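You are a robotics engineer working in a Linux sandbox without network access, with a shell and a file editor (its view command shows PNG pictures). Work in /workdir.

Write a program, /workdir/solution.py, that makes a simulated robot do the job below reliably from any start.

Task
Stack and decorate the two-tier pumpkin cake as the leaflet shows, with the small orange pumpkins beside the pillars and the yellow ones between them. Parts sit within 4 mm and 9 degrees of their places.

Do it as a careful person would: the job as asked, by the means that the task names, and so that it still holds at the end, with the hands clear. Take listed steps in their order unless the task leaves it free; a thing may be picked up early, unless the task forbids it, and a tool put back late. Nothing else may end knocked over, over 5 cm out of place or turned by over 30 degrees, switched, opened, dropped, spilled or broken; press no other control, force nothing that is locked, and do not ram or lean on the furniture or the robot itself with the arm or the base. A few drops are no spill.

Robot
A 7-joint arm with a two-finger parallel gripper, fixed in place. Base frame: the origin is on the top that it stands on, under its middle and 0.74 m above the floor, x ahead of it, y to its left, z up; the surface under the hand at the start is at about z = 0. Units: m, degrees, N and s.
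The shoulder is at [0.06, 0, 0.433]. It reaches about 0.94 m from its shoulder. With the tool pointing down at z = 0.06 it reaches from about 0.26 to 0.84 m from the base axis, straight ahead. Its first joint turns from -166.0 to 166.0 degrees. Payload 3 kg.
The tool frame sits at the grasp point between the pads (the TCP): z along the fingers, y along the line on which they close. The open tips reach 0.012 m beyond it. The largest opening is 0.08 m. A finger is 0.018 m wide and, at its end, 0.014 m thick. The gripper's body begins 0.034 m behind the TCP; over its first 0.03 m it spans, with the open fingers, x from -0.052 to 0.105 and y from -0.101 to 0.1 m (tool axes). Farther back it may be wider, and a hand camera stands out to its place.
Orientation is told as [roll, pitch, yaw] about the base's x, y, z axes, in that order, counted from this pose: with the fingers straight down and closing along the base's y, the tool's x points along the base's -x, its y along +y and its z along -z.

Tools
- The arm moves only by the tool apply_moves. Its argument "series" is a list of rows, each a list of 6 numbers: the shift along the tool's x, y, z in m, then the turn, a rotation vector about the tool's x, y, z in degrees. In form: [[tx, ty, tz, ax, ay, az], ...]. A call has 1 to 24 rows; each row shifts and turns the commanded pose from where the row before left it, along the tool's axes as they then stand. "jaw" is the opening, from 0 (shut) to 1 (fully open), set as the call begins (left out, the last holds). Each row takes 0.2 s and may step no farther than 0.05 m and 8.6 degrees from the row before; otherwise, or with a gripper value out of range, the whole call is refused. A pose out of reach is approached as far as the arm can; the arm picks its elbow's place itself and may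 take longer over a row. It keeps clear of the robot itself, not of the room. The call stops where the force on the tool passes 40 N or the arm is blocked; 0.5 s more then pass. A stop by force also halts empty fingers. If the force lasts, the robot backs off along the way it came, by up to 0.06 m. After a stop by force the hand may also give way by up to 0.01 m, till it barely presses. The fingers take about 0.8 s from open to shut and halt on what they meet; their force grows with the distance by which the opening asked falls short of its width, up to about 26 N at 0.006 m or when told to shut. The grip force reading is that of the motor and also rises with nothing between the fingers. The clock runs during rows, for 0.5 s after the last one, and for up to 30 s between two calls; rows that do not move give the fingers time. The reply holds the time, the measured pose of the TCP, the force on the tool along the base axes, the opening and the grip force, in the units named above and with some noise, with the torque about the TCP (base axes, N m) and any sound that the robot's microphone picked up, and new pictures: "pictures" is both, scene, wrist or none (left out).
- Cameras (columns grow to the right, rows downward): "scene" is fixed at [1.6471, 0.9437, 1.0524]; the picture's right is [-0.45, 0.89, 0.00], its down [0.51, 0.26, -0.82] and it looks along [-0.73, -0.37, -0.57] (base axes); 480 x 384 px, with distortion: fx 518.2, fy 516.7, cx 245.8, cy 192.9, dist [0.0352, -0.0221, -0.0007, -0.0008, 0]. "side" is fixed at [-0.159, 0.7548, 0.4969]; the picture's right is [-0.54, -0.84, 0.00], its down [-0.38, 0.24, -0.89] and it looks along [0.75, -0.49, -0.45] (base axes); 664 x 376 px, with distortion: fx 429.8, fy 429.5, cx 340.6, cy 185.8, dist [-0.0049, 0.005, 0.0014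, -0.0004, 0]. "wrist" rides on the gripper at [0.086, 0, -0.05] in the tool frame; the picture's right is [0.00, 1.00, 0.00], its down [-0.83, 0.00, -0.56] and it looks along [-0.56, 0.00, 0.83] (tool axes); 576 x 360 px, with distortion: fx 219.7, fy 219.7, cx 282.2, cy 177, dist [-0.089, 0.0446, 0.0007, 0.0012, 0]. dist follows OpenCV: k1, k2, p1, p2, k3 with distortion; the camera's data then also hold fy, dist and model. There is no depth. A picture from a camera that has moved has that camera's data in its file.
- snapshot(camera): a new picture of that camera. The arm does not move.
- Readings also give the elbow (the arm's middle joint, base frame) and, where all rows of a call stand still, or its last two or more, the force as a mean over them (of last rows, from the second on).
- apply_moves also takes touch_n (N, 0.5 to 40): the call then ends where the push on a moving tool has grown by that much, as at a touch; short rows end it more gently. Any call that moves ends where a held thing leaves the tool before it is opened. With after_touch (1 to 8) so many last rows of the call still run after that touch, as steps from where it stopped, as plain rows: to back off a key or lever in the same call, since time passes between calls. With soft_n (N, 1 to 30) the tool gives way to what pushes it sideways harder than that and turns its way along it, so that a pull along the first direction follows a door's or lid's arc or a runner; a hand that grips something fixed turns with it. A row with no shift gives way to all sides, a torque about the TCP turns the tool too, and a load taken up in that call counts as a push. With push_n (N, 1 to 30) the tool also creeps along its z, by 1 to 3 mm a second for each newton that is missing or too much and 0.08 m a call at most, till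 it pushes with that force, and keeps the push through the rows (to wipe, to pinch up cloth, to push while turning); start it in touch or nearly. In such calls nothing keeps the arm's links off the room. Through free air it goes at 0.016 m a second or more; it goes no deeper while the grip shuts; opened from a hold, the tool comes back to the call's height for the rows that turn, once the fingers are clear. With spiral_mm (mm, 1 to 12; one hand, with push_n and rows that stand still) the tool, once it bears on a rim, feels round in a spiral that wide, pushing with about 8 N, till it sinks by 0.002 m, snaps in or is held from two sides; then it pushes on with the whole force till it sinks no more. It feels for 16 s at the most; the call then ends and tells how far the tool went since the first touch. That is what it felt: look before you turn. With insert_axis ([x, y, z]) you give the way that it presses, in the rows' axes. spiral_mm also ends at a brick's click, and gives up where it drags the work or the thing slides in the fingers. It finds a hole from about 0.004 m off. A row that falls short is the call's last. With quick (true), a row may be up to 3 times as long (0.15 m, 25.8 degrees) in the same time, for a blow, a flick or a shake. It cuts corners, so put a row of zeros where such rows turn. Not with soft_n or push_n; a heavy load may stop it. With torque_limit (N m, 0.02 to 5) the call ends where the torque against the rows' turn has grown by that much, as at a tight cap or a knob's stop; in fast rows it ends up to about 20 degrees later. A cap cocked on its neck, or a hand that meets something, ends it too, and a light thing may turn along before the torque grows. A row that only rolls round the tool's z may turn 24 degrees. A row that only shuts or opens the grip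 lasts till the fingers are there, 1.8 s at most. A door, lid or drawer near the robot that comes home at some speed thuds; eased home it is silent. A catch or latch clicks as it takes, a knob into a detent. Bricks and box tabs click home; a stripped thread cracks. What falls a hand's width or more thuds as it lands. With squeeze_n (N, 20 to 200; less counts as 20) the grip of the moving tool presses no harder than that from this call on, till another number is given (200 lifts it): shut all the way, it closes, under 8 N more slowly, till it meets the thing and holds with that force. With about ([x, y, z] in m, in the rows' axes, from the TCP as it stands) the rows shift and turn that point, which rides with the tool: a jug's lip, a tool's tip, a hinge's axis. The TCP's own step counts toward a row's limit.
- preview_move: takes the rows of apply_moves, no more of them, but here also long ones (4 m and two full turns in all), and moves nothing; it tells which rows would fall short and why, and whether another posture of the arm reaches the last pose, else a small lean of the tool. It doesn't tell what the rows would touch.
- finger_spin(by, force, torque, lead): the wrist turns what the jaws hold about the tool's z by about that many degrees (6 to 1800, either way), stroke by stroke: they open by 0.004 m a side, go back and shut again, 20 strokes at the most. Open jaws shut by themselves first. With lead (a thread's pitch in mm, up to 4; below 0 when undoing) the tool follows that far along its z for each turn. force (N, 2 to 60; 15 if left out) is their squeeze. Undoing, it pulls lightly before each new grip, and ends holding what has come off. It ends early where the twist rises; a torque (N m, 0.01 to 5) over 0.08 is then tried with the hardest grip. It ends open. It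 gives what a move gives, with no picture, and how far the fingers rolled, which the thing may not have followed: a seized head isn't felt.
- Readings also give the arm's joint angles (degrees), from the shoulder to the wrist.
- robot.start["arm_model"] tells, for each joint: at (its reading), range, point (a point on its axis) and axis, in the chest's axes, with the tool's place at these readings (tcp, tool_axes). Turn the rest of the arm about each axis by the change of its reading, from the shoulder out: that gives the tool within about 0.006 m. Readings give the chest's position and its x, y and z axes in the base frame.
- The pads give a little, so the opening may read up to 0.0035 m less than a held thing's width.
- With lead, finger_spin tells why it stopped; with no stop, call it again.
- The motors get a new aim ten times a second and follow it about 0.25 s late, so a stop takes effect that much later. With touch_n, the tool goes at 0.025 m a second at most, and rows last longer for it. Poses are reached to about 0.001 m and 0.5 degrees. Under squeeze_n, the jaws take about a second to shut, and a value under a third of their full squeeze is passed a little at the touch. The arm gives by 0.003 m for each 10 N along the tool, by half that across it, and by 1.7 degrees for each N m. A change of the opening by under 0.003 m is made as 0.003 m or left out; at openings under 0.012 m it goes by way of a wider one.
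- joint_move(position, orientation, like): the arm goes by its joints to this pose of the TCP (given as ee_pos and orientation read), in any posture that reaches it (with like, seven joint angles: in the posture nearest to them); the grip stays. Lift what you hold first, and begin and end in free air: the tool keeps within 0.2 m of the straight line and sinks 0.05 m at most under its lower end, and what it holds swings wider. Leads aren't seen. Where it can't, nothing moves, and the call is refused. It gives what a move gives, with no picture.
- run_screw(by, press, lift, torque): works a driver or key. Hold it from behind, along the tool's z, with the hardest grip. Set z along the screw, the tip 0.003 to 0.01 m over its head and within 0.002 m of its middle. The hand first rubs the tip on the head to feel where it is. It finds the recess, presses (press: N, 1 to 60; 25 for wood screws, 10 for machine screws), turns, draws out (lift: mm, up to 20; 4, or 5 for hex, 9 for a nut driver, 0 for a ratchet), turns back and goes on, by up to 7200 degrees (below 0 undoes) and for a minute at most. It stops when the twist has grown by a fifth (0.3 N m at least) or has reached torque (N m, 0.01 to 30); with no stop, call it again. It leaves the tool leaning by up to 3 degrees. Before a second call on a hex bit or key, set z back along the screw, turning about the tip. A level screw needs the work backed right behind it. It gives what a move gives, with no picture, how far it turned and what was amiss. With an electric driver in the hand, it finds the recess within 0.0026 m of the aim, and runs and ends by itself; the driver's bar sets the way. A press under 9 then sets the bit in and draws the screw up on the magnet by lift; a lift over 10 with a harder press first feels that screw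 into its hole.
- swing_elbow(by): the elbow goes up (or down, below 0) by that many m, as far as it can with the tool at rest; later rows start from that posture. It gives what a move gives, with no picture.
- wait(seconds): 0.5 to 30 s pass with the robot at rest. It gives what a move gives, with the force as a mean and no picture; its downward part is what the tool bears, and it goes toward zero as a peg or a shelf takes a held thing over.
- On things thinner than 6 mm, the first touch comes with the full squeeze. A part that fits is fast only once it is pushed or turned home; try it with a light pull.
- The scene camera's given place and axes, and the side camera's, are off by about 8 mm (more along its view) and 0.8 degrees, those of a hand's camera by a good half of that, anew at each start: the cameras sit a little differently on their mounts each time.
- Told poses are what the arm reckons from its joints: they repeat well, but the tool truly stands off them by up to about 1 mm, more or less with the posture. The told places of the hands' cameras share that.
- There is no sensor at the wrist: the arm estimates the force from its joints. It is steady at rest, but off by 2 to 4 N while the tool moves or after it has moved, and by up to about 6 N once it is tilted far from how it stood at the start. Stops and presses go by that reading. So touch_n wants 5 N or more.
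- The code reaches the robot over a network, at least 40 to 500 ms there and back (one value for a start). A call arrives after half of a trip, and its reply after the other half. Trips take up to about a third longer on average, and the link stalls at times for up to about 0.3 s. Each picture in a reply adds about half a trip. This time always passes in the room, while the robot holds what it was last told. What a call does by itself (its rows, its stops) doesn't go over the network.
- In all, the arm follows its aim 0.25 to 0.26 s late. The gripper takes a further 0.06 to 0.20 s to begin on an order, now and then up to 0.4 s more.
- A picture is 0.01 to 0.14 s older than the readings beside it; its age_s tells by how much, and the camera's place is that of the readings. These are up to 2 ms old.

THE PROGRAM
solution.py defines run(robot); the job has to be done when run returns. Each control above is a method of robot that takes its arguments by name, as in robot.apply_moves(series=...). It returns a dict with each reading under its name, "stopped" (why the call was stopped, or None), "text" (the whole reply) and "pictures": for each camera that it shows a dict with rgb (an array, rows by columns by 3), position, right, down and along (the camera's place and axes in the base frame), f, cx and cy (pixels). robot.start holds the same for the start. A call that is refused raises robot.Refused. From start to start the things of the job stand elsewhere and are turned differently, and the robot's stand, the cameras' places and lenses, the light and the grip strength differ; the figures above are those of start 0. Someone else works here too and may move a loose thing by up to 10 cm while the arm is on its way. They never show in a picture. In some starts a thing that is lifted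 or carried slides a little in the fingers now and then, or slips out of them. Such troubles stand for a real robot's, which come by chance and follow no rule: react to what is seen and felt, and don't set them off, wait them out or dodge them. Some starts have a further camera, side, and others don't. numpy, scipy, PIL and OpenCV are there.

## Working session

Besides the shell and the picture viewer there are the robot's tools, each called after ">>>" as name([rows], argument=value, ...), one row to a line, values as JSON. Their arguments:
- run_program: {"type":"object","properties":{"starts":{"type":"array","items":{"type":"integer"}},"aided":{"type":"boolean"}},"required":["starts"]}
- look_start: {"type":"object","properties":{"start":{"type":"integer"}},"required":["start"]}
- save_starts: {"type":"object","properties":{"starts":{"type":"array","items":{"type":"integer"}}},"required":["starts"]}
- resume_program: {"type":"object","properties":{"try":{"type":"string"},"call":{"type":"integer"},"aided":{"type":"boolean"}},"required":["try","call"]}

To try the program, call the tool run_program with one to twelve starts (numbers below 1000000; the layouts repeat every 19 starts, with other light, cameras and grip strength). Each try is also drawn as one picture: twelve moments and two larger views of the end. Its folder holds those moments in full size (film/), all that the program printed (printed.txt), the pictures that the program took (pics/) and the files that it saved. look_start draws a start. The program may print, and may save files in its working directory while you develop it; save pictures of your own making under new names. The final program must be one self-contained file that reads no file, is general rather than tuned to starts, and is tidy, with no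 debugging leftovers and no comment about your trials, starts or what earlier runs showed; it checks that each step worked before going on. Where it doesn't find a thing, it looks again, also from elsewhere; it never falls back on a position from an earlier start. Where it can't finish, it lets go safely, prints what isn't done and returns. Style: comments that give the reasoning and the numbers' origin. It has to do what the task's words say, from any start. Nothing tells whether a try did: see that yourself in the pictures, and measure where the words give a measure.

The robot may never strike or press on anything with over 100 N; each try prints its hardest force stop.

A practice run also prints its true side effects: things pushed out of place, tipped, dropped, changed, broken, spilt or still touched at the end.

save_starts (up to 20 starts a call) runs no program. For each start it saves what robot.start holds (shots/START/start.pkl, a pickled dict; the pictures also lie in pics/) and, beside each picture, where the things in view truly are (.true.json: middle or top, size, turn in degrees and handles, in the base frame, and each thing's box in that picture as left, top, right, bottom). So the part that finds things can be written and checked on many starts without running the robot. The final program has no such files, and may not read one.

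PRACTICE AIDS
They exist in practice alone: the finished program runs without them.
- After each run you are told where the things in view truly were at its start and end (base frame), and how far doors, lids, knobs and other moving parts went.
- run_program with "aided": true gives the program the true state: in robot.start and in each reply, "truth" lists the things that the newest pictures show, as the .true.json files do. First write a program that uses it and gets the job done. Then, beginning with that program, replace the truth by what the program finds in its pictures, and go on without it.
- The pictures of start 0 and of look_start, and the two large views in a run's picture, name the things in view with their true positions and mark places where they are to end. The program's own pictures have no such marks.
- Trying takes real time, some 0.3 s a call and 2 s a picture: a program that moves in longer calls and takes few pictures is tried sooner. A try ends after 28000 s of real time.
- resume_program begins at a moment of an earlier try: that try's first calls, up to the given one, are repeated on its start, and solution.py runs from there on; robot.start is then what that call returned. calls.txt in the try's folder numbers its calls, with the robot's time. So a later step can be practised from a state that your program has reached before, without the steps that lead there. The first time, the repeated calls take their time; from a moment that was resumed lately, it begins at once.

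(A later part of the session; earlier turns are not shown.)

```bash
cd /workdir; cat src/p5_run.py
```

```text
# ----------------------------------------------------------------------------------- the job

class Job:
    ATTEMPTS = 4        # at each step

    def __init__(self, robot):
        self.robot, self.arm, self.table = robot, Arm(robot), Table()
        self.planner = Planner(self.arm)
        self.mount, self.calibrated = np.zeros(6), False
        self.held = None        # a Grip or a HeldTier
        self.origin = None      # how the held thing was taken: (poses, index of the grasp, opening)

    # ------------------------------------------------------------------------------ moving

    def load(self):
        if self.held is None:
            return []
        return [part_balls(self.held) if isinstance(self.held, Grip) else tier_balls(self.held)]

    def check_hold(self):
        """A hard part keeps the jaws apart (the pads give by up to 5 mm); the soft tier pushes back."""
        if isinstance(self.held, Grip):
            holding = -0.006 < self.arm.width - 2 * self.held.kind.radius < 0.003
        else:
            holding = self.held is None or self.arm.squeeze > 2
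        if not holding:
            self.held = None
            raise Trouble('the thing is not in the fingers')

    def follow(self, motion):
        """A stop for a lost thing also comes when it has only slid; then the move goes on."""
        for _ in range(3):
            stopped = motion()
            self.check_hold()
            if not stopped:
                return
            if 'left the tool' not in stopped:
                break
        raise Trouble(f'the arm was stopped ({stopped})')

    def go(self, p, R, **options):
        self.follow(lambda: self.arm.move(p, R, **options))

    def plan(self, ways, obstacles, what, least=0.001):
        way = self.planner.best(ways, obstacles, least)
        if way is None:
            raise Trouble(f'there is no free way to {what}')
        return way

    def travel(self, way):
        balls = np.vstack([hand_balls(self.arm.width), *self.load()])
        self.follow(lambda: self.planner.travel(way, self.table.obstacles(), balls))

    def back_off(self):
        """Out from between things after a step has failed; a hand that is high up is clear already."""
        arm = self.arm
        if self.table.obstacles().gap(posed(np.vstack([hand_balls(arm.width), *self.load()]), arm.p, arm.R)) < 0.01:
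            arm.move(arm.p + 0.04 * (UP if self.held else way_out(arm.R)), arm.R, step=0.005)

    # ----------------------------------------------------------------------------- looking

    def view(self, hidden=()):
        picture, arm = self.arm.picture(), self.arm
        self.check_hold()
        carried = finger_balls(arm.width) + self.load()
        return View(picture, self.mount, [posed(balls, arm.p, arm.R) for balls in carried] + list(hidden))

    def look_at(self, points, distance, slants, earlier=None, toward=None, hidden=()):
        """Goes where the points are in view, but not to an `earlier` place of the camera."""
        earlier = [] if earlier is None else earlier
        balls = np.vstack([hand_balls(self.arm.width), *self.load()])
        ways = view_ways(points, distance, slants, balls, earlier, toward)
        self.travel(self.plan(ways, self.table.obstacles(), 'look from', least=0.012))
        view = self.view(hidden)
        earlier.append(view.origin)
        return view

    def glance(self):
        """A first idea of the cake and the leaflet from the fixed camera, good to about 2 cm."""
        view = View(self.robot.start['pictures']['scene'])
        for middle, _, _ in search(view, CAKE_PATTERN, grid([0.3, 0], 0.75, 0.02), 0.02, least=0.7):
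            self.table.cake, self.table.leaflet = Disc(middle, 0.0), find_leaflet(view, middle, least=0.55)

    def overview(self):
        """From high up: the cake roughly, the leaflet and the two boards; sweeps the table if need be."""
        table, earlier = self.table, []
        sweep = [0.5 * heading(azimuth) for azimuth in (0, 35, -35, 70, -70)]
        middle = table.cake.middle if table.cake else sweep.pop(0)
        for _ in range(9):
            points = circle(0.25, 0.03)
            if table.leaflet:       # the boards lie left and right of the cake, as the leaflet faces it
                points = points * [0.8, 1.5, 1] @ turned('z', table.leaflet.yaw).T
            view = self.look_at(middle + points, 0.46, (5, 15, -10), earlier)
            found = search(view, CAKE_PATTERN, grid(middle, 0.3, 0.015), 0.015, least=0.6)
            if found:
                middle = found[0][0]
                table.leaflet = (find_leaflet(view, middle, table.leaflet) or find_leaflet(view, middle)
                                 or table.leaflet)
                table.patches = blue_patches(view, middle)
                if table.leaflet and len(table.patches) == 2:
                    table.cake = Disc(middle, table.cake.yaw if table.cake else 0.0)
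                    return view
            elif sweep:
                middle = sweep.pop(0)
        raise Trouble('the cake, the leaflet and the two boards were not all found')

    def calibrate(self):
        """The hand's camera is up to 1 cm off its told place; the cake's holes, seen from four sides, tell how."""
        table, views, cakes = self.table, [], []
        for turn, slant in ((-70, 28), (70, 28), (0, 38), (0, -10), (-35, 10), (35, 10)):
            view = self.look_at(table.cake.middle + circle(0.09, CAKE_TOP), 0.21, (slant,),
                                toward=azimuth_of(table.cake.middle) + turn)
            cake = find_cake(view, table.cake.middle, 0.04, table.filled)
            if cake:
                views, cakes = views + [view], cakes + [cake]
            if len(views) == 4:
                mount, cake, misfit = calibrate(views, cakes, table.filled)
                if misfit < 1.2:
                    self.mount, self.calibrated, table.cake = mount, True, cake
                    return
                break
        raise Trouble("the cake's holes were not seen in the same places from four sides")

    def locate_cake(self):
        """By its marks; once the small tier covers those, by the topmost hole."""
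        table, earlier = self.table, []
        for _ in range(3):
            top = table.stacked[-1][1] if table.stacked else CAKE_TOP
            view = self.look_at(table.cake.middle + circle(0.09, top), 0.23, (5, 18), earlier)
            if table.stacked:
                hole = find_hole(view, at_height(table.cake.middle, top), (PICK_HOLE, STICK_HOLE)[len(table.stacked) > 1], 0.025)
                cake = None if hole is None else table.cake._replace(middle=at_height(hole, 0))
            else:
                cake = find_cake(view, table.cake.middle, 0.12, table.filled)
            if cake:
                table.cake = cake
                return
        raise Trouble('the cake is not where it was')

    def missing(self):
        """The kinds of which fewer are known than the cake still needs."""
        needed = [place.kind for place in PLACES + TOPPINGS if place not in self.table.filled]
        known = [kind for kind, _ in self.table.waiting] + ([self.held.kind] if isinstance(self.held, Grip) else [])
        return [kind for kind in set(needed) if known.count(kind) < needed.count(kind)]

    def look_at_boards(self):
        """Finds the parts and the small tier; looks from other sides while something is missing."""
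        table, earlier = self.table, []
        table.waiting, table.tier = [], None
        # What stands on the cake must not be taken for a part on a board behind it.
        cake = [np.c_[np.vstack([circle(r, z) for z in (0, top)]) + [x, y, 0], np.zeros(24)]
                for x, y, r, _, top in table.drums()]
        for patch in table.patches * 4:
            points = np.vstack([patch[::3], patch[::7] + 0.09 * UP])
            view = self.look_at(points, 0.3, (15, 5, -15, 28), earlier, hidden=cake)
            poses = on_blue(view, grid(patch.mean(axis=0), 0.2, 0.003))
            for shape, count in ((PILLAR, 3), (LARGE, 1), (ORANGE, 6), (STICK, 1)):
                for kind, spot in find_parts(view, shape, poses, count):
                    if all(apart(spot, other) > 0.03 for _, other in table.waiting):
                        table.waiting.append((kind, spot))
            if table.tier is None and not table.stacked:
                table.tier = find_tier(view, patch.mean(axis=0), 0.15)
                if table.tier is not None:
                    table.board = find_board(view, table.tier) or table.board
            if not self.missing() and (table.stacked or table.tier is not None and table.board):
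                return

    def survey(self):
        view = self.overview()
        if self.calibrated:
            self.locate_cake()
        else:
            self.calibrate()
            view.remount(self.mount)
            self.table.leaflet = find_leaflet(view, self.table.cake.middle, self.table.leaflet) or self.table.leaflet
        self.look_at_boards()

    # ------------------------------------------------------------------- the upright parts

    def pick(self, kind):
        table, arm = self.table, self.arm
        options = [(self.planner.best(pick_ways(kind, spot), table.obstacles(skip=spot)), spot)
                   for other, spot in table.waiting if other is kind]
        if not any(way for way, _ in options):
            raise Trouble(f'no {kind.name} was found within reach')
        way, spot = min((option for option in options if option[0]), key=lambda option: option[0].cost)
        arm.jaws(kind.opening)
        self.travel(way)
        # Measured again from the very posture that takes it, so that the arm's own errors cancel.
        found = find_parts(self.view(), kind, grid(spot, 0.006, 0.003), 1)
        if not found or found[0][0] is not kind or apart(found[0][1], spot) > 0.006:
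            raise Trouble(f'the {kind.name} is not where it was')
        poses = [(p + found[0][1] - spot, R) for p, R in way.poses]
        self.go(*poses[1])
        self.go(*poses[2], step=0.008)
        arm.jaws(0.0, squeeze_n=20 if kind is STICK else 200)       # the full squeeze cracks cinnamon
        table.waiting = [entry for entry in table.waiting if entry[1] is not spot]
        table.holders.append((kind, spot))
        self.held, self.origin = way.note, (poses, 2, kind.opening)
        self.check_hold()
        self.go(*poses[3], step=0.006)
        self.go(*poses[4])

    def sight_hole(self, view, place):
        """The hole as this picture has it; one that doesn't show is inferred from the nearest marks."""
        table = self.table
        hole = table.hole(place)
        if not place.ring:
            return find_hole(view, hole, PICK_HOLE if place.kind is LARGE else STICK_HOLE, 0.005)
        marks = sight_marks(view, table.cake, table.filled)
        if place in marks or not marks:
            return marks.get(place)
        return hole + np.average([at_height(p - table.hole(other), 0) for other, p in marks.items()], axis=0,
                                 weights=[(apart(p, hole) + 0.02) ** -2 for p in marks.values()])

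    def come_over(self, place):
        """Brings the held part to its hole; returns the hole and the tool's axes."""
        table, confirmed = self.table, False
        for _ in range(3):
            expected = table.hole(place)
            way = self.plan(set_ways(self.held, expected), table.obstacles(sink=expected[2]), 'the hole')
            self.travel(way)
            hole = self.sight_hole(self.view(), place)
            if hole is not None or confirmed:
                return expected if hole is None else hole, way.poses[0][1]
            self.locate_cake()
            confirmed = apart(table.hole(place), expected) < 0.003
        raise Trouble('the hole was not found')

    def enters(self, over, R):
        """Sinks the tip 8 mm, feeling at rest after each step, as the force is unsteady on the move.

        A tip beside the hole meets about 1.5 N for each mm, so these steps end under the 7 N that dent.
        """
        arm = self.arm
        self.go(over + 0.002 * UP, R, step=0.004, rest=2)
        force, sag = arm.force[2], arm.p[2] - over[2] - 0.002
        for depth in (0.001, 0.0022, 0.0036, 0.0055, 0.008):
            self.go(over - depth * UP, R, rest=2)
            if arm.force[2] - force > 3.2 or arm.p[2] - (over[2] - depth) - sag > 0.0015:
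                self.go(over + 0.005 * UP, R)
                return False
        return True

    def set_in(self, place):
        table, arm, kind = self.table, self.arm, place.kind
        hole, R = self.come_over(place)
        aim = hole - R @ self.held.tip
        self.follow(lambda: arm.align(aim + 0.008 * UP, R, self.held.tip))
        # A hole catches a tip from 2 mm off; a ring of tries that far apart covers 4 mm.
        forward = azimuth_of(np.cross(R[:, 1], UP))
        tries = [aim] + [aim + 0.0025 * heading(forward + angle) for angle in (0, 180, 60, 240, 120, 300)]
        over = next((p for p in tries if self.enters(p, R)), None)
        if over is None:
            raise Trouble(f'the {kind.name} did not go into its hole')
        # The fit is loose, so the part settles by itself; the last 3.5 mm are spare for one that has slid.
        arm.move(over - (kind.sunk - 0.0035) * UP, R, step=0.005, touch_n=6)
        self.check_hold()
        if over[2] - arm.p[2] < kind.sunk - 0.009:
            self.go(over + 0.008 * UP, R, step=0.005)
            raise Trouble(f'the {kind.name} stuck in its hole')
        self.held = None
        arm.jaws(kind.opening - 0.004 * (kind is not STICK))
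        table.filled.add(place)
        if not place.ring:
            table.stacked.append((kind.radius, seated_top(kind, hole[2])))
        self.go(arm.aim[0] - 0.03 * R[:, 2], R, step=0.01)
        self.go(arm.aim[0] + 0.03 * UP, R)
        earlier = []
        if not (stands_in(self.view(), kind, hole) or any(
                stands_in(self.look_at(hole + circle(0.04, 0.02), 0.2, (30, 40), earlier), kind, hole) for _ in range(3))):
            table.filled.remove(place)
            del table.stacked[len(table.stacked) - (not place.ring):]
            raise Trouble(f'the {kind.name} does not stand in its hole')

    def add_part(self, place):
        if self.held is None:
            self.pick(place.kind)
        self.set_in(place)

    # ---------------------------------------------------------------------- the small tier

    def measure_tier(self):
        """The tier and its board in one picture, so that the one is known well against the other."""
        table, earlier = self.table, []
        for _ in range(3):
            points = table.board.middle + board_edges(0.01, 3)[0] @ turned('z', table.board.yaw).T
            view = self.look_at(points, 0.3, (10, 0, 25), earlier)
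            tier, board = find_tier(view, table.board.middle, 0.03), find_board(view, table.board.middle)
            if tier is not None and board:
                table.tier, table.board = tier, board
                return
        raise Trouble('the small tier is not on its pedestal')

    def overhang_tier(self, azimuth):
        table = self.table
        for _ in range(4):
            goal = table.board.middle + OVERHANG * heading(azimuth)
            if apart(table.tier, goal) < 0.002:
                return
            way = self.plan(push_ways(table.tier, goal), table.obstacles(), 'the small tier')
            self.arm.jaws(PUSH_OPENING)
            self.travel(way)
            self.follow(lambda: self.arm.align(*way.poses[1]))
            self.go(*way.poses[2], step=0.002)
            for pose in way.poses[3:]:
                self.go(*pose)
            self.arm.jaws(FULL_OPENING)
            self.measure_tier()
        raise Trouble('the small tier did not slide to the edge of its pedestal')

    def sight_held_tier(self):
        """Measures the tier in the grip; returns a view of what lies beyond it."""
        arm, picture = self.arm, self.arm.picture()
        self.check_hold()
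        view = View(picture, self.mount, [posed(balls, arm.p, arm.R) for balls in finger_balls(arm.width)])
        fit = fit_tier(view, arm.p + arm.R @ self.held.middle, arm.R @ self.held.axis, squashed=0.16)
        if fit is None:
            raise Trouble('the small tier sits badly in the grip')
        self.held = self.held._replace(middle=arm.R.T @ (fit[0] - arm.p), axis=arm.R.T @ fit[1])
        # Farther out than 47 mm the pad is on the cake's rounded edge, and it works its way out.
        if self.held.middle[2] > 0.047 or self.held.axis[1] < np.cos(np.radians(6)):
            raise Trouble('the small tier sits badly in the grip')
        return View(picture, self.mount, [posed(balls, arm.p, arm.R) for balls in finger_balls(arm.width) + self.load()])

    def scoop_tier(self):
        """Brings the lower finger under the plate; returns the journey and the poses of the pickup."""
        table, arm = self.table, self.arm
        arm.jaws(FULL_OPENING, squeeze_n=200)
        self.measure_tier()
        # The hand's model is generous at its lower end, which has to come within a hair of the table.
        obstacles = table.obstacles(skip=table.board.middle, floor=-0.01)
        way = self.plan(tier_ways(table.board, table.cake), obstacles, 'the small tier', least=0.0005)
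        azimuth = way.note.azimuth
        self.overhang_tier(azimuth)
        self.travel(way)
        self.follow(lambda: arm.align(*scoop_poses(table.board.middle, azimuth)[1]))
        fit = fit_tier(self.view(), at_height(table.tier, PEDESTAL_TOP), UP)
        if fit is None:
            raise Trouble('the small tier is not where it was')
        # Sideways the hand lines up with the tier; ahead it is the pedestal that limits it.
        overhang = (table.tier - table.board.middle) @ heading(azimuth)
        poses = scoop_poses(fit[0] - overhang * heading(azimuth), azimuth)
        for pose in poses[2:5]:
            self.go(*pose, step=0.004)
        for pose in poses[5:len(SCOOP) + 1]:
            self.go(*pose, step=0.002, turn=1.0)
        return way.note, poses

    def take_tier(self):
        journey, poses = self.scoop_tier()
        self.arm.jaws(SANDWICH)
        self.held, self.origin = WELL_HELD._replace(offset=journey.offset), (poses, len(SCOOP), FULL_OPENING)
        self.table.tier = None
        for pose in poses[len(SCOOP) + 1:-1]:
            self.go(*pose, step=0.003, turn=1.5)
        self.sight_held_tier()
        self.go(*poses[-1], step=0.01)
        return journey

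    def carry_tier(self, pose, height):
        for p, R in carry_poses((self.arm.p, self.arm.R), pose, height) + [pose]:
            q = self.planner.posture(p, R, self.arm.q)
            if q is None:
                raise Trouble('there is no free way for the small tier')
            self.follow(lambda: self.planner.swing(p, R, q))

    def seat_tier(self, journey):
        table, arm = self.table, self.arm
        self.carry_tier(stack_poses(self.held, table.cake, journey.pillar)[0], journey.height)
        # The tier and the pillars' mouths in one picture: the camera's errors are the same for both.
        mouths = sight_marks(self.sight_held_tier(), table.cake, table.filled)
        if len(mouths) < 2:
            raise Trouble('the pillars are not where they were')
        shift = at_height(np.mean([p - table.hole(place) for place, p in mouths.items()], axis=0), 0)
        cake = table.cake._replace(middle=table.cake.middle + shift)
        poses = stack_poses(self.held, cake, journey.pillar)
        self.follow(lambda: arm.align(*poses[1]))
        for pose in poses[2:len(LOWER)]:
            self.go(*pose, step=0.002)
        self.held = None
        arm.jaws(FULL_OPENING)
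        table.stacked.append((TIER_RADIUS, TIER_TOP))
        for pose in poses[len(LOWER):-2]:
            self.go(*pose, step=0.003, turn=1.5)
        self.go(*poses[-2], step=0.01)
        fit = fit_tier(self.view(), at_height(cake.middle, PILLAR_TOP), UP)
        self.go(*poses[-1])
        # A peg on a pillar's rim would hold that side 12 mm up, which tilts the tier by 10 degrees.
        if fit is None or np.linalg.norm(fit[0] - at_height(cake.middle, PILLAR_TOP)) > 0.004 or fit[1][2] < np.cos(np.radians(3)):
            raise Trouble('the small tier does not sit on its pillars')

    def stack_tier(self):
        self.locate_cake()
        self.seat_tier(self.take_tier())

    # ---------------------------------------------------------------------------- the whole

    def put_back(self):
        """Takes the held thing back along the way it was taken."""
        poses, grasp, opening = self.origin
        q = self.planner.posture(*poses[-1])
        self.travel(Way(0.0, poses[-1:], None, q=self.arm.q if q is None else q))
        for pose in poses[-2:grasp:-1]:
            self.go(*pose, step=0.006, turn=1.5)
        self.arm.move(*poses[grasp], step=0.003, turn=1.5, touch_n=6)
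        self.held = None
        self.arm.jaws(opening)
        for pose in poses[grasp - 1::-1]:
            self.go(*pose, step=0.005, turn=1.5)

    def attempt(self, step, *arguments):
        """After any trouble, everything is looked at anew: things may have been moved or have fallen."""
        for failures in range(self.ATTEMPTS):
            try:
                if failures:
                    self.back_off()
                    if isinstance(self.held, HeldTier) or self.held and failures == 2:
                        self.put_back()
                if failures or not self.table.patches:
                    self.survey()
                return step(*arguments)
            except Trouble as trouble:
                last = trouble
        raise last

    def give_up(self, trouble):
        try:
            self.back_off()
            if self.held:
                self.put_back()
        except Trouble as further:
            print(f'Could not put the held thing back: {further}.')
        left = [place.kind.name for place in PLACES + TOPPINGS if place not in self.table.filled]
        print(f'Stopped: {trouble}. Not done:', ', '.join(left + ['small tier'] * (not self.table.stacked)))

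    def run(self):
        self.glance()
        try:
            for place in PLACES:
                self.attempt(self.add_part, place)
            self.attempt(self.stack_tier)
            for place in TOPPINGS:
                self.attempt(self.add_part, place)
        except Trouble as trouble:
            self.give_up(trouble)


def run(robot):
    Job(robot).run()
```

```bash
cd /workdir; cat src/p4_job.py; cat src/p2_plan.py
```

```text
# ------------------------------------------------------------------- ways of doing each thing

CAMERA = np.array([0.087, 0.0, -0.05])                                      # in the tool's axes
CAMERA_AXES = np.array([[0, 1, 0], [-0.83, 0, -0.56], [-0.56, 0, 0.83]]).T  # right, down, along
GAZE = 23       # from the fingers to the middle of the picture's part above them

Grip = namedtuple('Grip', 'kind tip axis')  # a held part's lower end and its axis, in the tool's axes


def part_balls(grip):
    kind = grip.kind
    if kind in (PILLAR, STICK):
        stations = [(h, kind.radius) for h in np.linspace(kind.radius, kind.top - kind.foot - kind.radius, 12)]
    else:
        stations = [(0.002, 0.002), (0.01, 0.002), ((kind.holder + kind.top) / 2 - kind.foot, kind.radius)]
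    return np.array([[*(grip.tip + h * grip.axis), r] for h, r in stations])


def finger_balls(opening):
    """Each finger with its mount, a little enlarged: what has to be left out of a picture."""
    finger = np.vstack([FINGER, [[x, y, -0.046, 0.003] for x in (-0.009, 0.009) for y in (0.014, 0.03)]])
    finger = finger + [0, opening / 2, 0, 0.0015]
    return [finger, finger * [1, -1, 1, 1]]


def sight_balls(target):
    """Points on the line from the camera to `target` (tool axes), which must not be hidden."""
    way = CAMERA - target
    lengths = np.arange(0.02, np.linalg.norm(way), 0.01)
    return np.c_[target + lengths[:, None] * unit(way), np.zeros(len(lengths))]


def way_out(R):
    """Straight up; backward along the fingers where they lie nearly level under something."""
    return UP if R[2, 2] < -0.8 else -R[:, 2]


class Table:
    """Where the things are, as last seen."""

    def __init__(self):
        self.cake = self.leaflet = None
        self.board = None       # the tier board: its pedestal, and the azimuth of the pillars' end
        self.tier = None        # the small tier's middle while it stands on the pedestal
        self.patches = []       # the two blue boards, as points
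        self.waiting = []       # (kind, place) of the parts in their holders
        self.holders = []       # (kind, place) of the emptied holders
        self.filled = set()     # the PLACES that are done
        self.stacked = []       # (radius, top) of the small tier and of what stands on it

    def hole(self, place):
        if place.ring:
            return self.cake.hole(place)
        return at_height(self.cake.middle, self.stacked[(LARGE, STICK).index(place.kind)][1])

    def drums(self):
        """The cake so far."""
        drums = [(*self.cake.middle[:2], CAKE_RADIUS, 0, CAKE_TOP)]
        drums += [(*self.hole(p)[:2], p.kind.radius, 0, seated_top(p.kind, CAKE_TOP)) for p in self.filled if p.ring]
        if self.stacked:
            drums.append((*self.cake.middle[:2], PLATE_RADIUS, 0, PILLAR_TOP + PLATE_THICKNESS))
        return drums + [(*self.cake.middle[:2], radius, 0, top) for radius, top in self.stacked]

    def obstacles(self, skip=None, sink=None, floor=BOARD_TOP):
        """`skip`: a spot whose things are left out. `sink`: the height of a top that a part goes into."""
        drums = [(*p[:2], kind.radius, 0, kind.top) for kind, p in self.waiting]
        drums += [(*p[:2], 0.012 if kind is PILLAR else 0.009, 0, kind.holder) for kind, p in self.holders]
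        if self.board:
            drums.append((*self.board.middle[:2], PEDESTAL_RADIUS, 0, PEDESTAL_TOP))
        if self.tier is not None:
            drums += [(*self.tier[:2], PLATE_RADIUS, 0, PEDESTAL_TOP + PLATE_THICKNESS),
                      (*self.tier[:2], TIER_RADIUS, 0, PEDESTAL_TOP + TIER_HEIGHT)]
        drums = [d for d in drums if skip is None or apart(d, skip) > 0.02]
        if self.cake:
            drums += [(*d[:4], d[4] - 0.03 * (d[4] == sink)) for d in self.drums()]
        if not self.leaflet:
            return Obstacles(drums, floor=LEAFLET_TOP)
        axes, half = turned('z', self.leaflet.yaw) @ turned('y', LEAFLET_LEAN), np.array([0.03, *LEAFLET_SIZE / 2])
        return Obstacles(drums, [(self.leaflet.middle + axes @ (half * [1, 0, 1]), axes, half)], floor)


def view_ways(points, distance, slants, balls, earlier=(), toward=None):
    """Poses that show the points above the fingers, looking at one of the `slants` from straight down."""
    for (rank, slant), yaw in itertools.product(enumerate(slants), range(0, 360, 15)):
        R = leaning(yaw, slant - GAZE)
        camera = points.mean(axis=0) - distance * leaning(yaw, slant)[:, 2]
        right, down, ahead = ((points - camera) @ R @ CAMERA_AXES).T
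        outside = (np.abs(right) > 1.15 * ahead) | (down < -0.75 * ahead) | (down > 0.27 * ahead)
        again = sum(np.linalg.norm(camera - c) < 0.3 * distance for c in earlier)
        astray = 0.0 if toward is None else abs(wrap(yaw - toward)) / 60
        yield Way(3 * outside.mean() + 0.1 * rank + again + astray, [(camera - R @ CAMERA, R)], [balls])


def pick_ways(kind, spot):
    """Look from 6 cm back, slide in along the fingers, lift clear of the holder, and leave."""
    spread, shut = hand_balls(kind.opening), hand_balls(2 * kind.radius)
    for (rank, lean), yaw in itertools.product(enumerate(kind.leans), range(0, 360, 15 if kind is not STICK else 6)):
        R = leaning(yaw, lean)
        fingers = R[:, 2]
        grasp = at_height(spot, kind.grip) - kind.short * fingers
        grip = Grip(kind, R.T @ (at_height(spot, kind.foot) - grasp), R.T @ UP)
        lifted = grasp + (kind.holder - kind.foot + 0.002) * UP
        sight = sight_balls(R.T @ (at_height(spot, kind.top) - grasp) + [0, 0, 0.06])
        poses = [grasp - 0.06 * fingers, grasp - 0.025 * fingers, grasp, lifted, lifted + 0.05 * way_out(R)]
        balls = [np.vstack([spread, sight]), spread, spread, shut, np.vstack([shut, part_balls(grip)])]
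        yield Way(0.1 * rank, [(p, R) for p in poses], balls, grip)


def set_ways(grip, hole):
    """Look from a little way out, come over the hole, sink the part, open; the part's axis is upright."""
    kind = grip.kind
    lean = np.degrees(np.arctan2(-grip.axis[0], -grip.axis[2]))
    holding, spread = np.vstack([hand_balls(2 * kind.radius), part_balls(grip)]), hand_balls(kind.opening - 0.004)
    for yaw in range(0, 360, 10):
        R = leaning(yaw, lean)
        over = hole - R @ grip.tip
        look = over + 0.008 * UP + (0.03 * UP if lean > 0 else -0.05 * R[:, 2])    # the part mustn't hide the hole
        poses = [look, over + 0.008 * UP, over - kind.sunk * UP]
        balls = [np.vstack([holding, sight_balls(R.T @ (hole - look))]), holding, spread]
        yield Way(0.0, [(p, R) for p in poses], balls)


# The small tier is wider than the jaws open and its plate is too thin to carry it in a pinch, so it
# is taken as a sandwich: one finger under the plate, the other on the icing. The hand is 0.2 m tall
# this way round and can only get under the plate pitched by 29 degrees; the lower finger then tips
# the tier on its pedestal. Each stage is (distance of the lower pad's heel from the pedestal's axis,
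# its height, the hand's pitch). The tip stops 3 mm short of the pedestal, and the last stage is such
# that the tier lies parallel to the fingers when the upper pad arrives, else that pad levers it out.
HEEL = np.array([0.0, -FULL_OPENING / 2, -0.005])
SCOOP = [(0.097, 0.066, 36), (0.077, 0.0505, 34), (0.065, 0.0495, 31), (0.056, 0.0495, 29),
         (0.050, 0.0515, 27.5), (0.049, 0.0595, 21), (0.047, 0.065, 18)]
LIFT = [(0.008, 17), (0.03, 14), (0.13, 14)]    # (rise, pitch) with the tier in the grip
# The upper pad only gets wholly onto the icing if the tier overhangs toward the hand. Its pegs
# stand 11 mm off the pedestal, so this much is free.
OVERHANG = 0.008
SANDWICH = 0.0455       # the opening at which the cake pushes back with about 6 N; 7 N would dent it

# The tier in that grip, in the tool's axes: the middle of its underside and its axis, and the
# hand's azimuth from a peg.
HeldTier = namedtuple('HeldTier', 'middle axis offset')
WELL_HELD = HeldTier(np.array([0.0, -TIER_HEIGHT / 2, 0.041]), np.array([0.0, 1.0, 0.0]), 60.0)


def tier_balls(held):
    """The plate's rim, the circle of the pegs' tips and the cake."""
    forward = unit(np.cross([1, 0, 0], held.axis))
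    rim = circle(1, 0, 24) @ [np.cross(held.axis, forward), forward, held.axis]
    return np.vstack([np.c_[held.middle + radius * rim + rise * held.axis, np.full(len(rim), ball)]
                      for radius, rise, ball in ((0.064, 0.002, 0.004), (0.042, -0.006, 0.006), (0.03, 0.034, 0.018))])


def heel_pose(middle, azimuth, reach, height, pitch):
    """The pose of the open hand whose lower pad's heel is `reach` from the axis through `middle`."""
    R = sideways(azimuth, pitch)
    return at_height(middle + reach * heading(azimuth), height) - R @ HEEL, R


def scoop_poses(middle, azimuth):
    """From above, under the plate, and up again."""
    poses = [heel_pose(middle, azimuth, *stage) for stage in SCOOP]
    lifted = [(poses[-1][0] + rise * UP, sideways(azimuth, pitch)) for rise, pitch in LIFT]
    return [(poses[0][0] + 0.1 * UP, poses[0][1])] + poses + lifted


PUSH_OPENING = 0.016


def push_ways(middle, goal):
    """Two finger tips, a little apart so that it doesn't turn, slide the tier by its upper edge.

    The hand leans over the tier, as its far side is out of the upright hand's reach.
    """
    ahead = unit(at_height(goal - middle, 0))
    for (rank, lean), flip in itertools.product(enumerate((12, 20, 28)), (0, 1)):
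        R = leaning(azimuth_of(ahead) + 180 * flip, (2 * flip - 1) * lean)
        flank = 0.0083 * np.sign(R[2, 0]) * R[:, 0]     # half a finger's width, less what the gap swallows
        end = at_height(goal - TIER_RADIUS * ahead, PEDESTAL_TOP + TIER_HEIGHT) + flank
        behind = end - (apart(goal, middle) + 0.009) * ahead
        poses = [behind + 0.05 * UP, behind, end, end - 0.008 * ahead, behind + 0.05 * UP]
        yield Way(0.2 * rank, [(p, R) for p in poses], [HAND] * len(poses))


# The tier comes down tilted, far peg first, as the hand has to pitch by this much to pass the pumpkins.
SEATING_PITCH = 19.5
# (rise, shift toward the hand) of that peg's root over its pillar's mouth; it comes down on its own slant.
LOWER = [(0.06, 0.0), (0.016, -0.004), (0.009, -0.003), (0.003, -0.001)]
# Opened, the lower finger lets the near pegs down into their pillars. Its heel follows the plate's
# arc, so as not to drag it: (shift outward, height, pitch). Then it leaves between plate and pumpkin.
SINK = [(0.001, 0.143, 23.5), (0.0015, 0.136, 27.5), (0.002, 0.129, 30.5), (0.003, 0.1235, 33)]
LEAVE = [(0.06, 0.1235, 27), (0.085, 0.1245, 22), (0.12, 0.137, 22), (0.15, 0.2, 22)]


def stack_poses(held, cake, pillar):
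    """`pillar`: the azimuth of the one that takes the far peg."""
    far = wrap(held.offset - 180, 120) + 180
    toward = np.array([np.sin(np.radians(far)), 0, -np.cos(np.radians(far))])
    peg = held.middle + PILLAR_RING * unit(toward - (toward @ held.axis) * held.axis)
    R, out = sideways(pillar + far, SEATING_PITCH), heading(pillar + far)
    seated = at_height(cake.middle + PILLAR_RING * heading(pillar), PILLAR_TOP) - R @ peg
    poses = [(seated + rise * UP + shift * out, R) for rise, shift in LOWER]
    heel = poses[-1][0] + R @ HEEL
    axis = heel - (heel - cake.middle) @ out * out
    return (poses + [heel_pose(heel, pillar + far, *stage) for stage in SINK]
            + [heel_pose(axis, pillar + far, *stage) for stage in LEAVE])


def carry_poses(first, last, height):
    """Stops between two poses, close enough for joint moves to keep the tier level."""
    start = azimuth_of(-first[1][:, 2])
    turn = wrap(azimuth_of(-last[1][:, 2]) - start)
    return [(at_height(first[0] + share * (last[0] - first[0]), height), sideways(start + share * turn, LIFT[-1][1]))
            for share in np.linspace(0, 1, int(abs(turn) / 25) + 3)]


Journey = namedtuple('Journey', 'azimuth offset pillar height')


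def tier_ways(board, cake):
    """The whole journey at once, as the wrist must not flip on it.

    The pegs can't be seen; they lie 60 and 180 degrees from the board's long axis. Midway between
    two of them the tier tips straight; from nearer to one it tends to roll off sideways.
    """
    spread, holding = hand_balls(FULL_OPENING), np.vstack([hand_balls(SANDWICH), tier_balls(WELL_HELD)])
    upper = HAND[HAND[:, 1] > -0.05]    # at the pillars, the lower end passes the cake alike from all sides
    for side, off in itertools.product((0, 120, 240), (0, -3, 3, -6, 6, -9, 9, -12, 12, -16, 16, -20, 20)):
        azimuth, held = board.yaw + side + off, WELL_HELD._replace(offset=60 + off)
        taking = scoop_poses(board.middle, azimuth)
        for pillar, height in itertools.product(cake.yaw + np.array([0, 120, 240]), (0.24, 0.3)):
            seating = stack_poses(held, cake, pillar)
            carry = carry_poses(taking[-1], seating[0], height)
            balls = ([spread] * (1 + len(SCOOP)) + [holding] * (len(LIFT) + len(carry) + 1)
                     + [upper] * (len(seating) - 1))
            yield Way(abs(off) / 5 + height, taking + carry + seating, balls, Journey(azimuth, held.offset, pillar, height))

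# ---------------------------------------------------------------------------- keeping clear

def shell(low, high, radius=0.0, pitch=0.012):
    """Balls (x, y, z, radius) over the faces of a box."""
    ticks = [np.linspace(a, b, int(np.ceil((b - a) / pitch)) + 1) for a, b in zip(low, high)]
    grid = np.stack(np.meshgrid(*ticks), axis=-1).reshape(-1, 3)
    grid = grid[(np.isclose(grid, low) | np.isclose(grid, high)).any(axis=1)]
    return np.c_[grid, np.full(len(grid), radius)]


# The hand in the tool's axes, from the robot's data and its pictures.
HAND = np.vstack([
    shell([-0.012, -0.092, -0.094], [0.012, 0.092, -0.046], 0.010, 0.016),      # body, front
    shell([-0.020, -0.092, -0.094], [0.020, 0.092, -0.070], 0.011, 0.020),      # body, back
    shell([-0.048, -0.016, -0.075], [-0.030, 0.016, -0.039], 0.004, 0.018),     # box opposite the camera
    shell([0.030, -0.004, -0.076], [0.074, 0.004, -0.054], 0.005),              # camera's bracket
    shell([0.076, -0.013, -0.078], [0.104, 0.013, -0.042], 0.004, 0.014),       # camera
    [[0, 0, z, 0.047] for z in (-0.125, -0.15, -0.18, -0.21, -0.245)],          # flange and wrist
    [[-0.035, -0.035, -0.127, 0.026], [-0.05, -0.05, -0.125, 0.026]],           # the wrist's bump
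    [[0, y, -0.112, 0.012] for y in (0.05, 0.07, 0.09)]])                       # cable
FINGER = np.vstack([shell([-0.008, 0.001, -0.006], [0.008, 0.013, 0.011], 0.001, 0.006),
                    shell([-0.0085, 0.009, -0.018], [0.0085, 0.017, -0.012], 0.002, 0.009),
                    shell([-0.0085, 0.012, -0.034], [0.0085, 0.024, -0.025], 0.002, 0.009)])

# The black plate that carries the robot overhangs the table; its post stands at the back left.
STAND = (np.array([-0.022, 0.0475, 0.0845]), np.eye(3), np.array([0.168, 0.1675, 0.0155]))
STAND_POST = (-0.15, 0.17, 0.04, 0.0, 1.0)


def hand_balls(opening):
    finger = FINGER + [0, opening / 2, 0, 0]
    return np.vstack([HAND, finger, finger * [1, -1, 1, 1]])


def posed(balls, p, R):
    return np.c_[balls[:, :3] @ R.T + p, balls[:, 3]]


def forearm_balls(points, axes):
    """The wrist joints, the plate along the forearm's side and the forearm."""
    wrist, along, side = points[4], axes[4], axes[5]
    balls = [(0, 0, 0.055), (0, 0.04, 0.056), (0, 0.078, 0.055), (0.05, 0.09, 0.04), (0.1, 0.08, 0.04),
             (0.15, 0.06, 0.045), (0.19, 0.02, 0.06), (0.24, 0, 0.06), (0.3, 0, 0.06)]
    return np.array([[*(wrist - back * along + out * side), r] for back, out, r in balls]
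                    + [[*(wrist + 0.045 * unit(points[6] - wrist)), 0.055]])


class Obstacles:
    """Upright drums (x, y, radius, bottom, top) and boxes (middle, axes, half sizes) over a floor."""

    def __init__(self, drums=(), boxes=(), floor=0.0):
        self.drums = np.array([STAND_POST, *drums], float)
        self.boxes, self.floor = [STAND, *boxes], floor

    def gap(self, balls):
        x, y, z, r = balls.T[:, :, None]
        cx, cy, radius, bottom, top = self.drums.T
        side, above = np.hypot(x - cx, y - cy) - radius, np.maximum(z - top, bottom - z)
        gaps = [(np.hypot(side.clip(0), above.clip(0)) + np.maximum(side, above).clip(None, 0) - r).min(),
                (z - r).min() - self.floor]
        for middle, axes, half in self.boxes:
            out = np.abs((balls[:, :3] - middle) @ axes) - half
            gaps.append((np.linalg.norm(out.clip(0), axis=1) + out.max(axis=1).clip(None, 0) - r[:, 0]).min())
        return min(gaps)


# One way of doing something: the tool's poses on it and the balls that ride with the tool at each.
Way = namedtuple('Way', 'cost poses balls note q', defaults=(None, None))


class Planner:
    """Chooses among ways by their room to spare, and finds joint paths between them."""

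    AMPLE = 0.012       # more room than this is no better: places are known to a few mm

    def __init__(self, arm):
        self.arm, self.kin = arm, Kinematics(arm.robot.start)

    def sound(self, q):
        """The room behind the robot is unseen, so the elbow stays over the base or ahead of it."""
        return q is not None and self.kin.margin(q) > 4 and q[1] > -10 and abs(q[2]) < 35

    def posture(self, p, R, seed=None):
        for start in self.kin.seeds(p, R) if seed is None else [seed]:
            q = self.kin.inverse(p, R, start)
            if self.sound(q):
                return q
        return None

    def arm_gap(self, q, obstacles):
        return obstacles.gap(forearm_balls(*self.kin.forward(q)[2:]))

    def best(self, ways, obstacles, least=0.001):
        """The cheapest way in reach, with its first posture; None if there is none."""
        ranked = []
        for way in ways:
            gap = self.AMPLE
            for (p, R), balls in zip(way.poses, way.balls):
                gap = min(gap, obstacles.gap(posed(balls, p, R)))
                if gap < least:
                    break
            else:
                ranked.append(way._replace(cost=way.cost + 2 * (1 - gap / self.AMPLE) ** 2))
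        best = None
        for way in sorted(ranked, key=lambda w: w.cost):
            if best and way.cost >= best.cost:
                break
            postures = []
            for p, R in way.poses:
                q = self.posture(p, R, postures[-1] if postures else None)
                if q is None or self.arm_gap(q, obstacles) < least + 0.003:
                    break
                postures.append(q)
            else:
                cramped = max(0.0, 1 - min(map(self.kin.margin, postures)) / 20)
                room = min(self.arm_gap(q, obstacles) for q in postures)
                cost = (way.cost + 0.5 * cramped ** 2 + 2 * max(0.0, 1 - room / (2 * self.AMPLE)) ** 2
                        + np.abs(postures[0] - self.arm.q).max() / 1500 + abs(postures[0][2]) / 150
                        + max(0.0, 20 - min(abs(q[5]) for q in postures)) / 100)
                if not best or cost < best.cost:
                    best = way._replace(cost=cost, q=postures[0])
        return best

    def gap_at(self, q, balls, obstacles):
        p, R, points, axes = self.kin.forward(q)
        return obstacles.gap(np.vstack([posed(balls, p, R), forearm_balls(points, axes)]))

    def leg_is_free(self, qa, qb, balls, obstacles):
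        """Joints move evenly; 20 mm of room is asked for, or nearly as much as the ends have."""
        need = min(0.02, min(self.gap_at(q, balls, obstacles) for q in (qa, qb)) - 0.002)
        steps = np.linspace(qa, qb, int(np.abs(qb - qa).max() / 3) + 6)
        return all(self.gap_at(q, balls, obstacles) >= need for q in steps[1:-1])

    def route(self, p, R, q, balls, obstacles):
        """Stops on the way to a pose: direct if free, else over ever higher points above both ends."""
        arm = self.arm

        def raised(place, tool, posture, z):
            if z < place[2] + 0.01:
                return []
            for out in (0.0, 0.05, 0.1, -0.05):
                via = at_height(place + out * heading(azimuth_of(place)), z)
                lifted = self.posture(via, tool, posture)
                if lifted is not None and self.gap_at(lifted, balls, obstacles) > 0.015:
                    return [(via, tool, lifted)]
            return []

        top = max(arm.p[2], p[2])
        for z in (0.0, top, top + 0.04, top + 0.08, top + 0.13, top + 0.19):
            stops = raised(arm.p, arm.R, arm.q, z) + raised(p, R, q, z) + [(p, R, q)]
            postures = [arm.q] + [stop[2] for stop in stops]
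            if all(self.leg_is_free(a, b, balls, obstacles) for a, b in zip(postures, postures[1:])):
                return stops
        raise Trouble('no free path for the arm')

    def swing(self, p, R, q, splits=2):
        """A joint move that the robot refuses as too wide is made in halves."""
        try:
            return self.arm.swing(p, R, q)
        except self.arm.robot.Refused as refusal:
            if not splits:
                raise Trouble(f'the arm refused a move ({refusal})')
        half = (self.arm.q + q) / 2
        return self.swing(*self.kin.forward(half)[:2], half, splits - 1) or self.swing(p, R, q, splits - 1)

    def travel(self, way, obstacles, balls=None):
        """Goes to the way's first pose; returns why it was stopped, or None."""
        balls = way.balls[0] if balls is None else balls
        for p, R, q in self.route(*way.poses[0], way.q, balls, obstacles):
            stopped = self.swing(p, R, q)
            if stopped:
                return stopped
        return None
```

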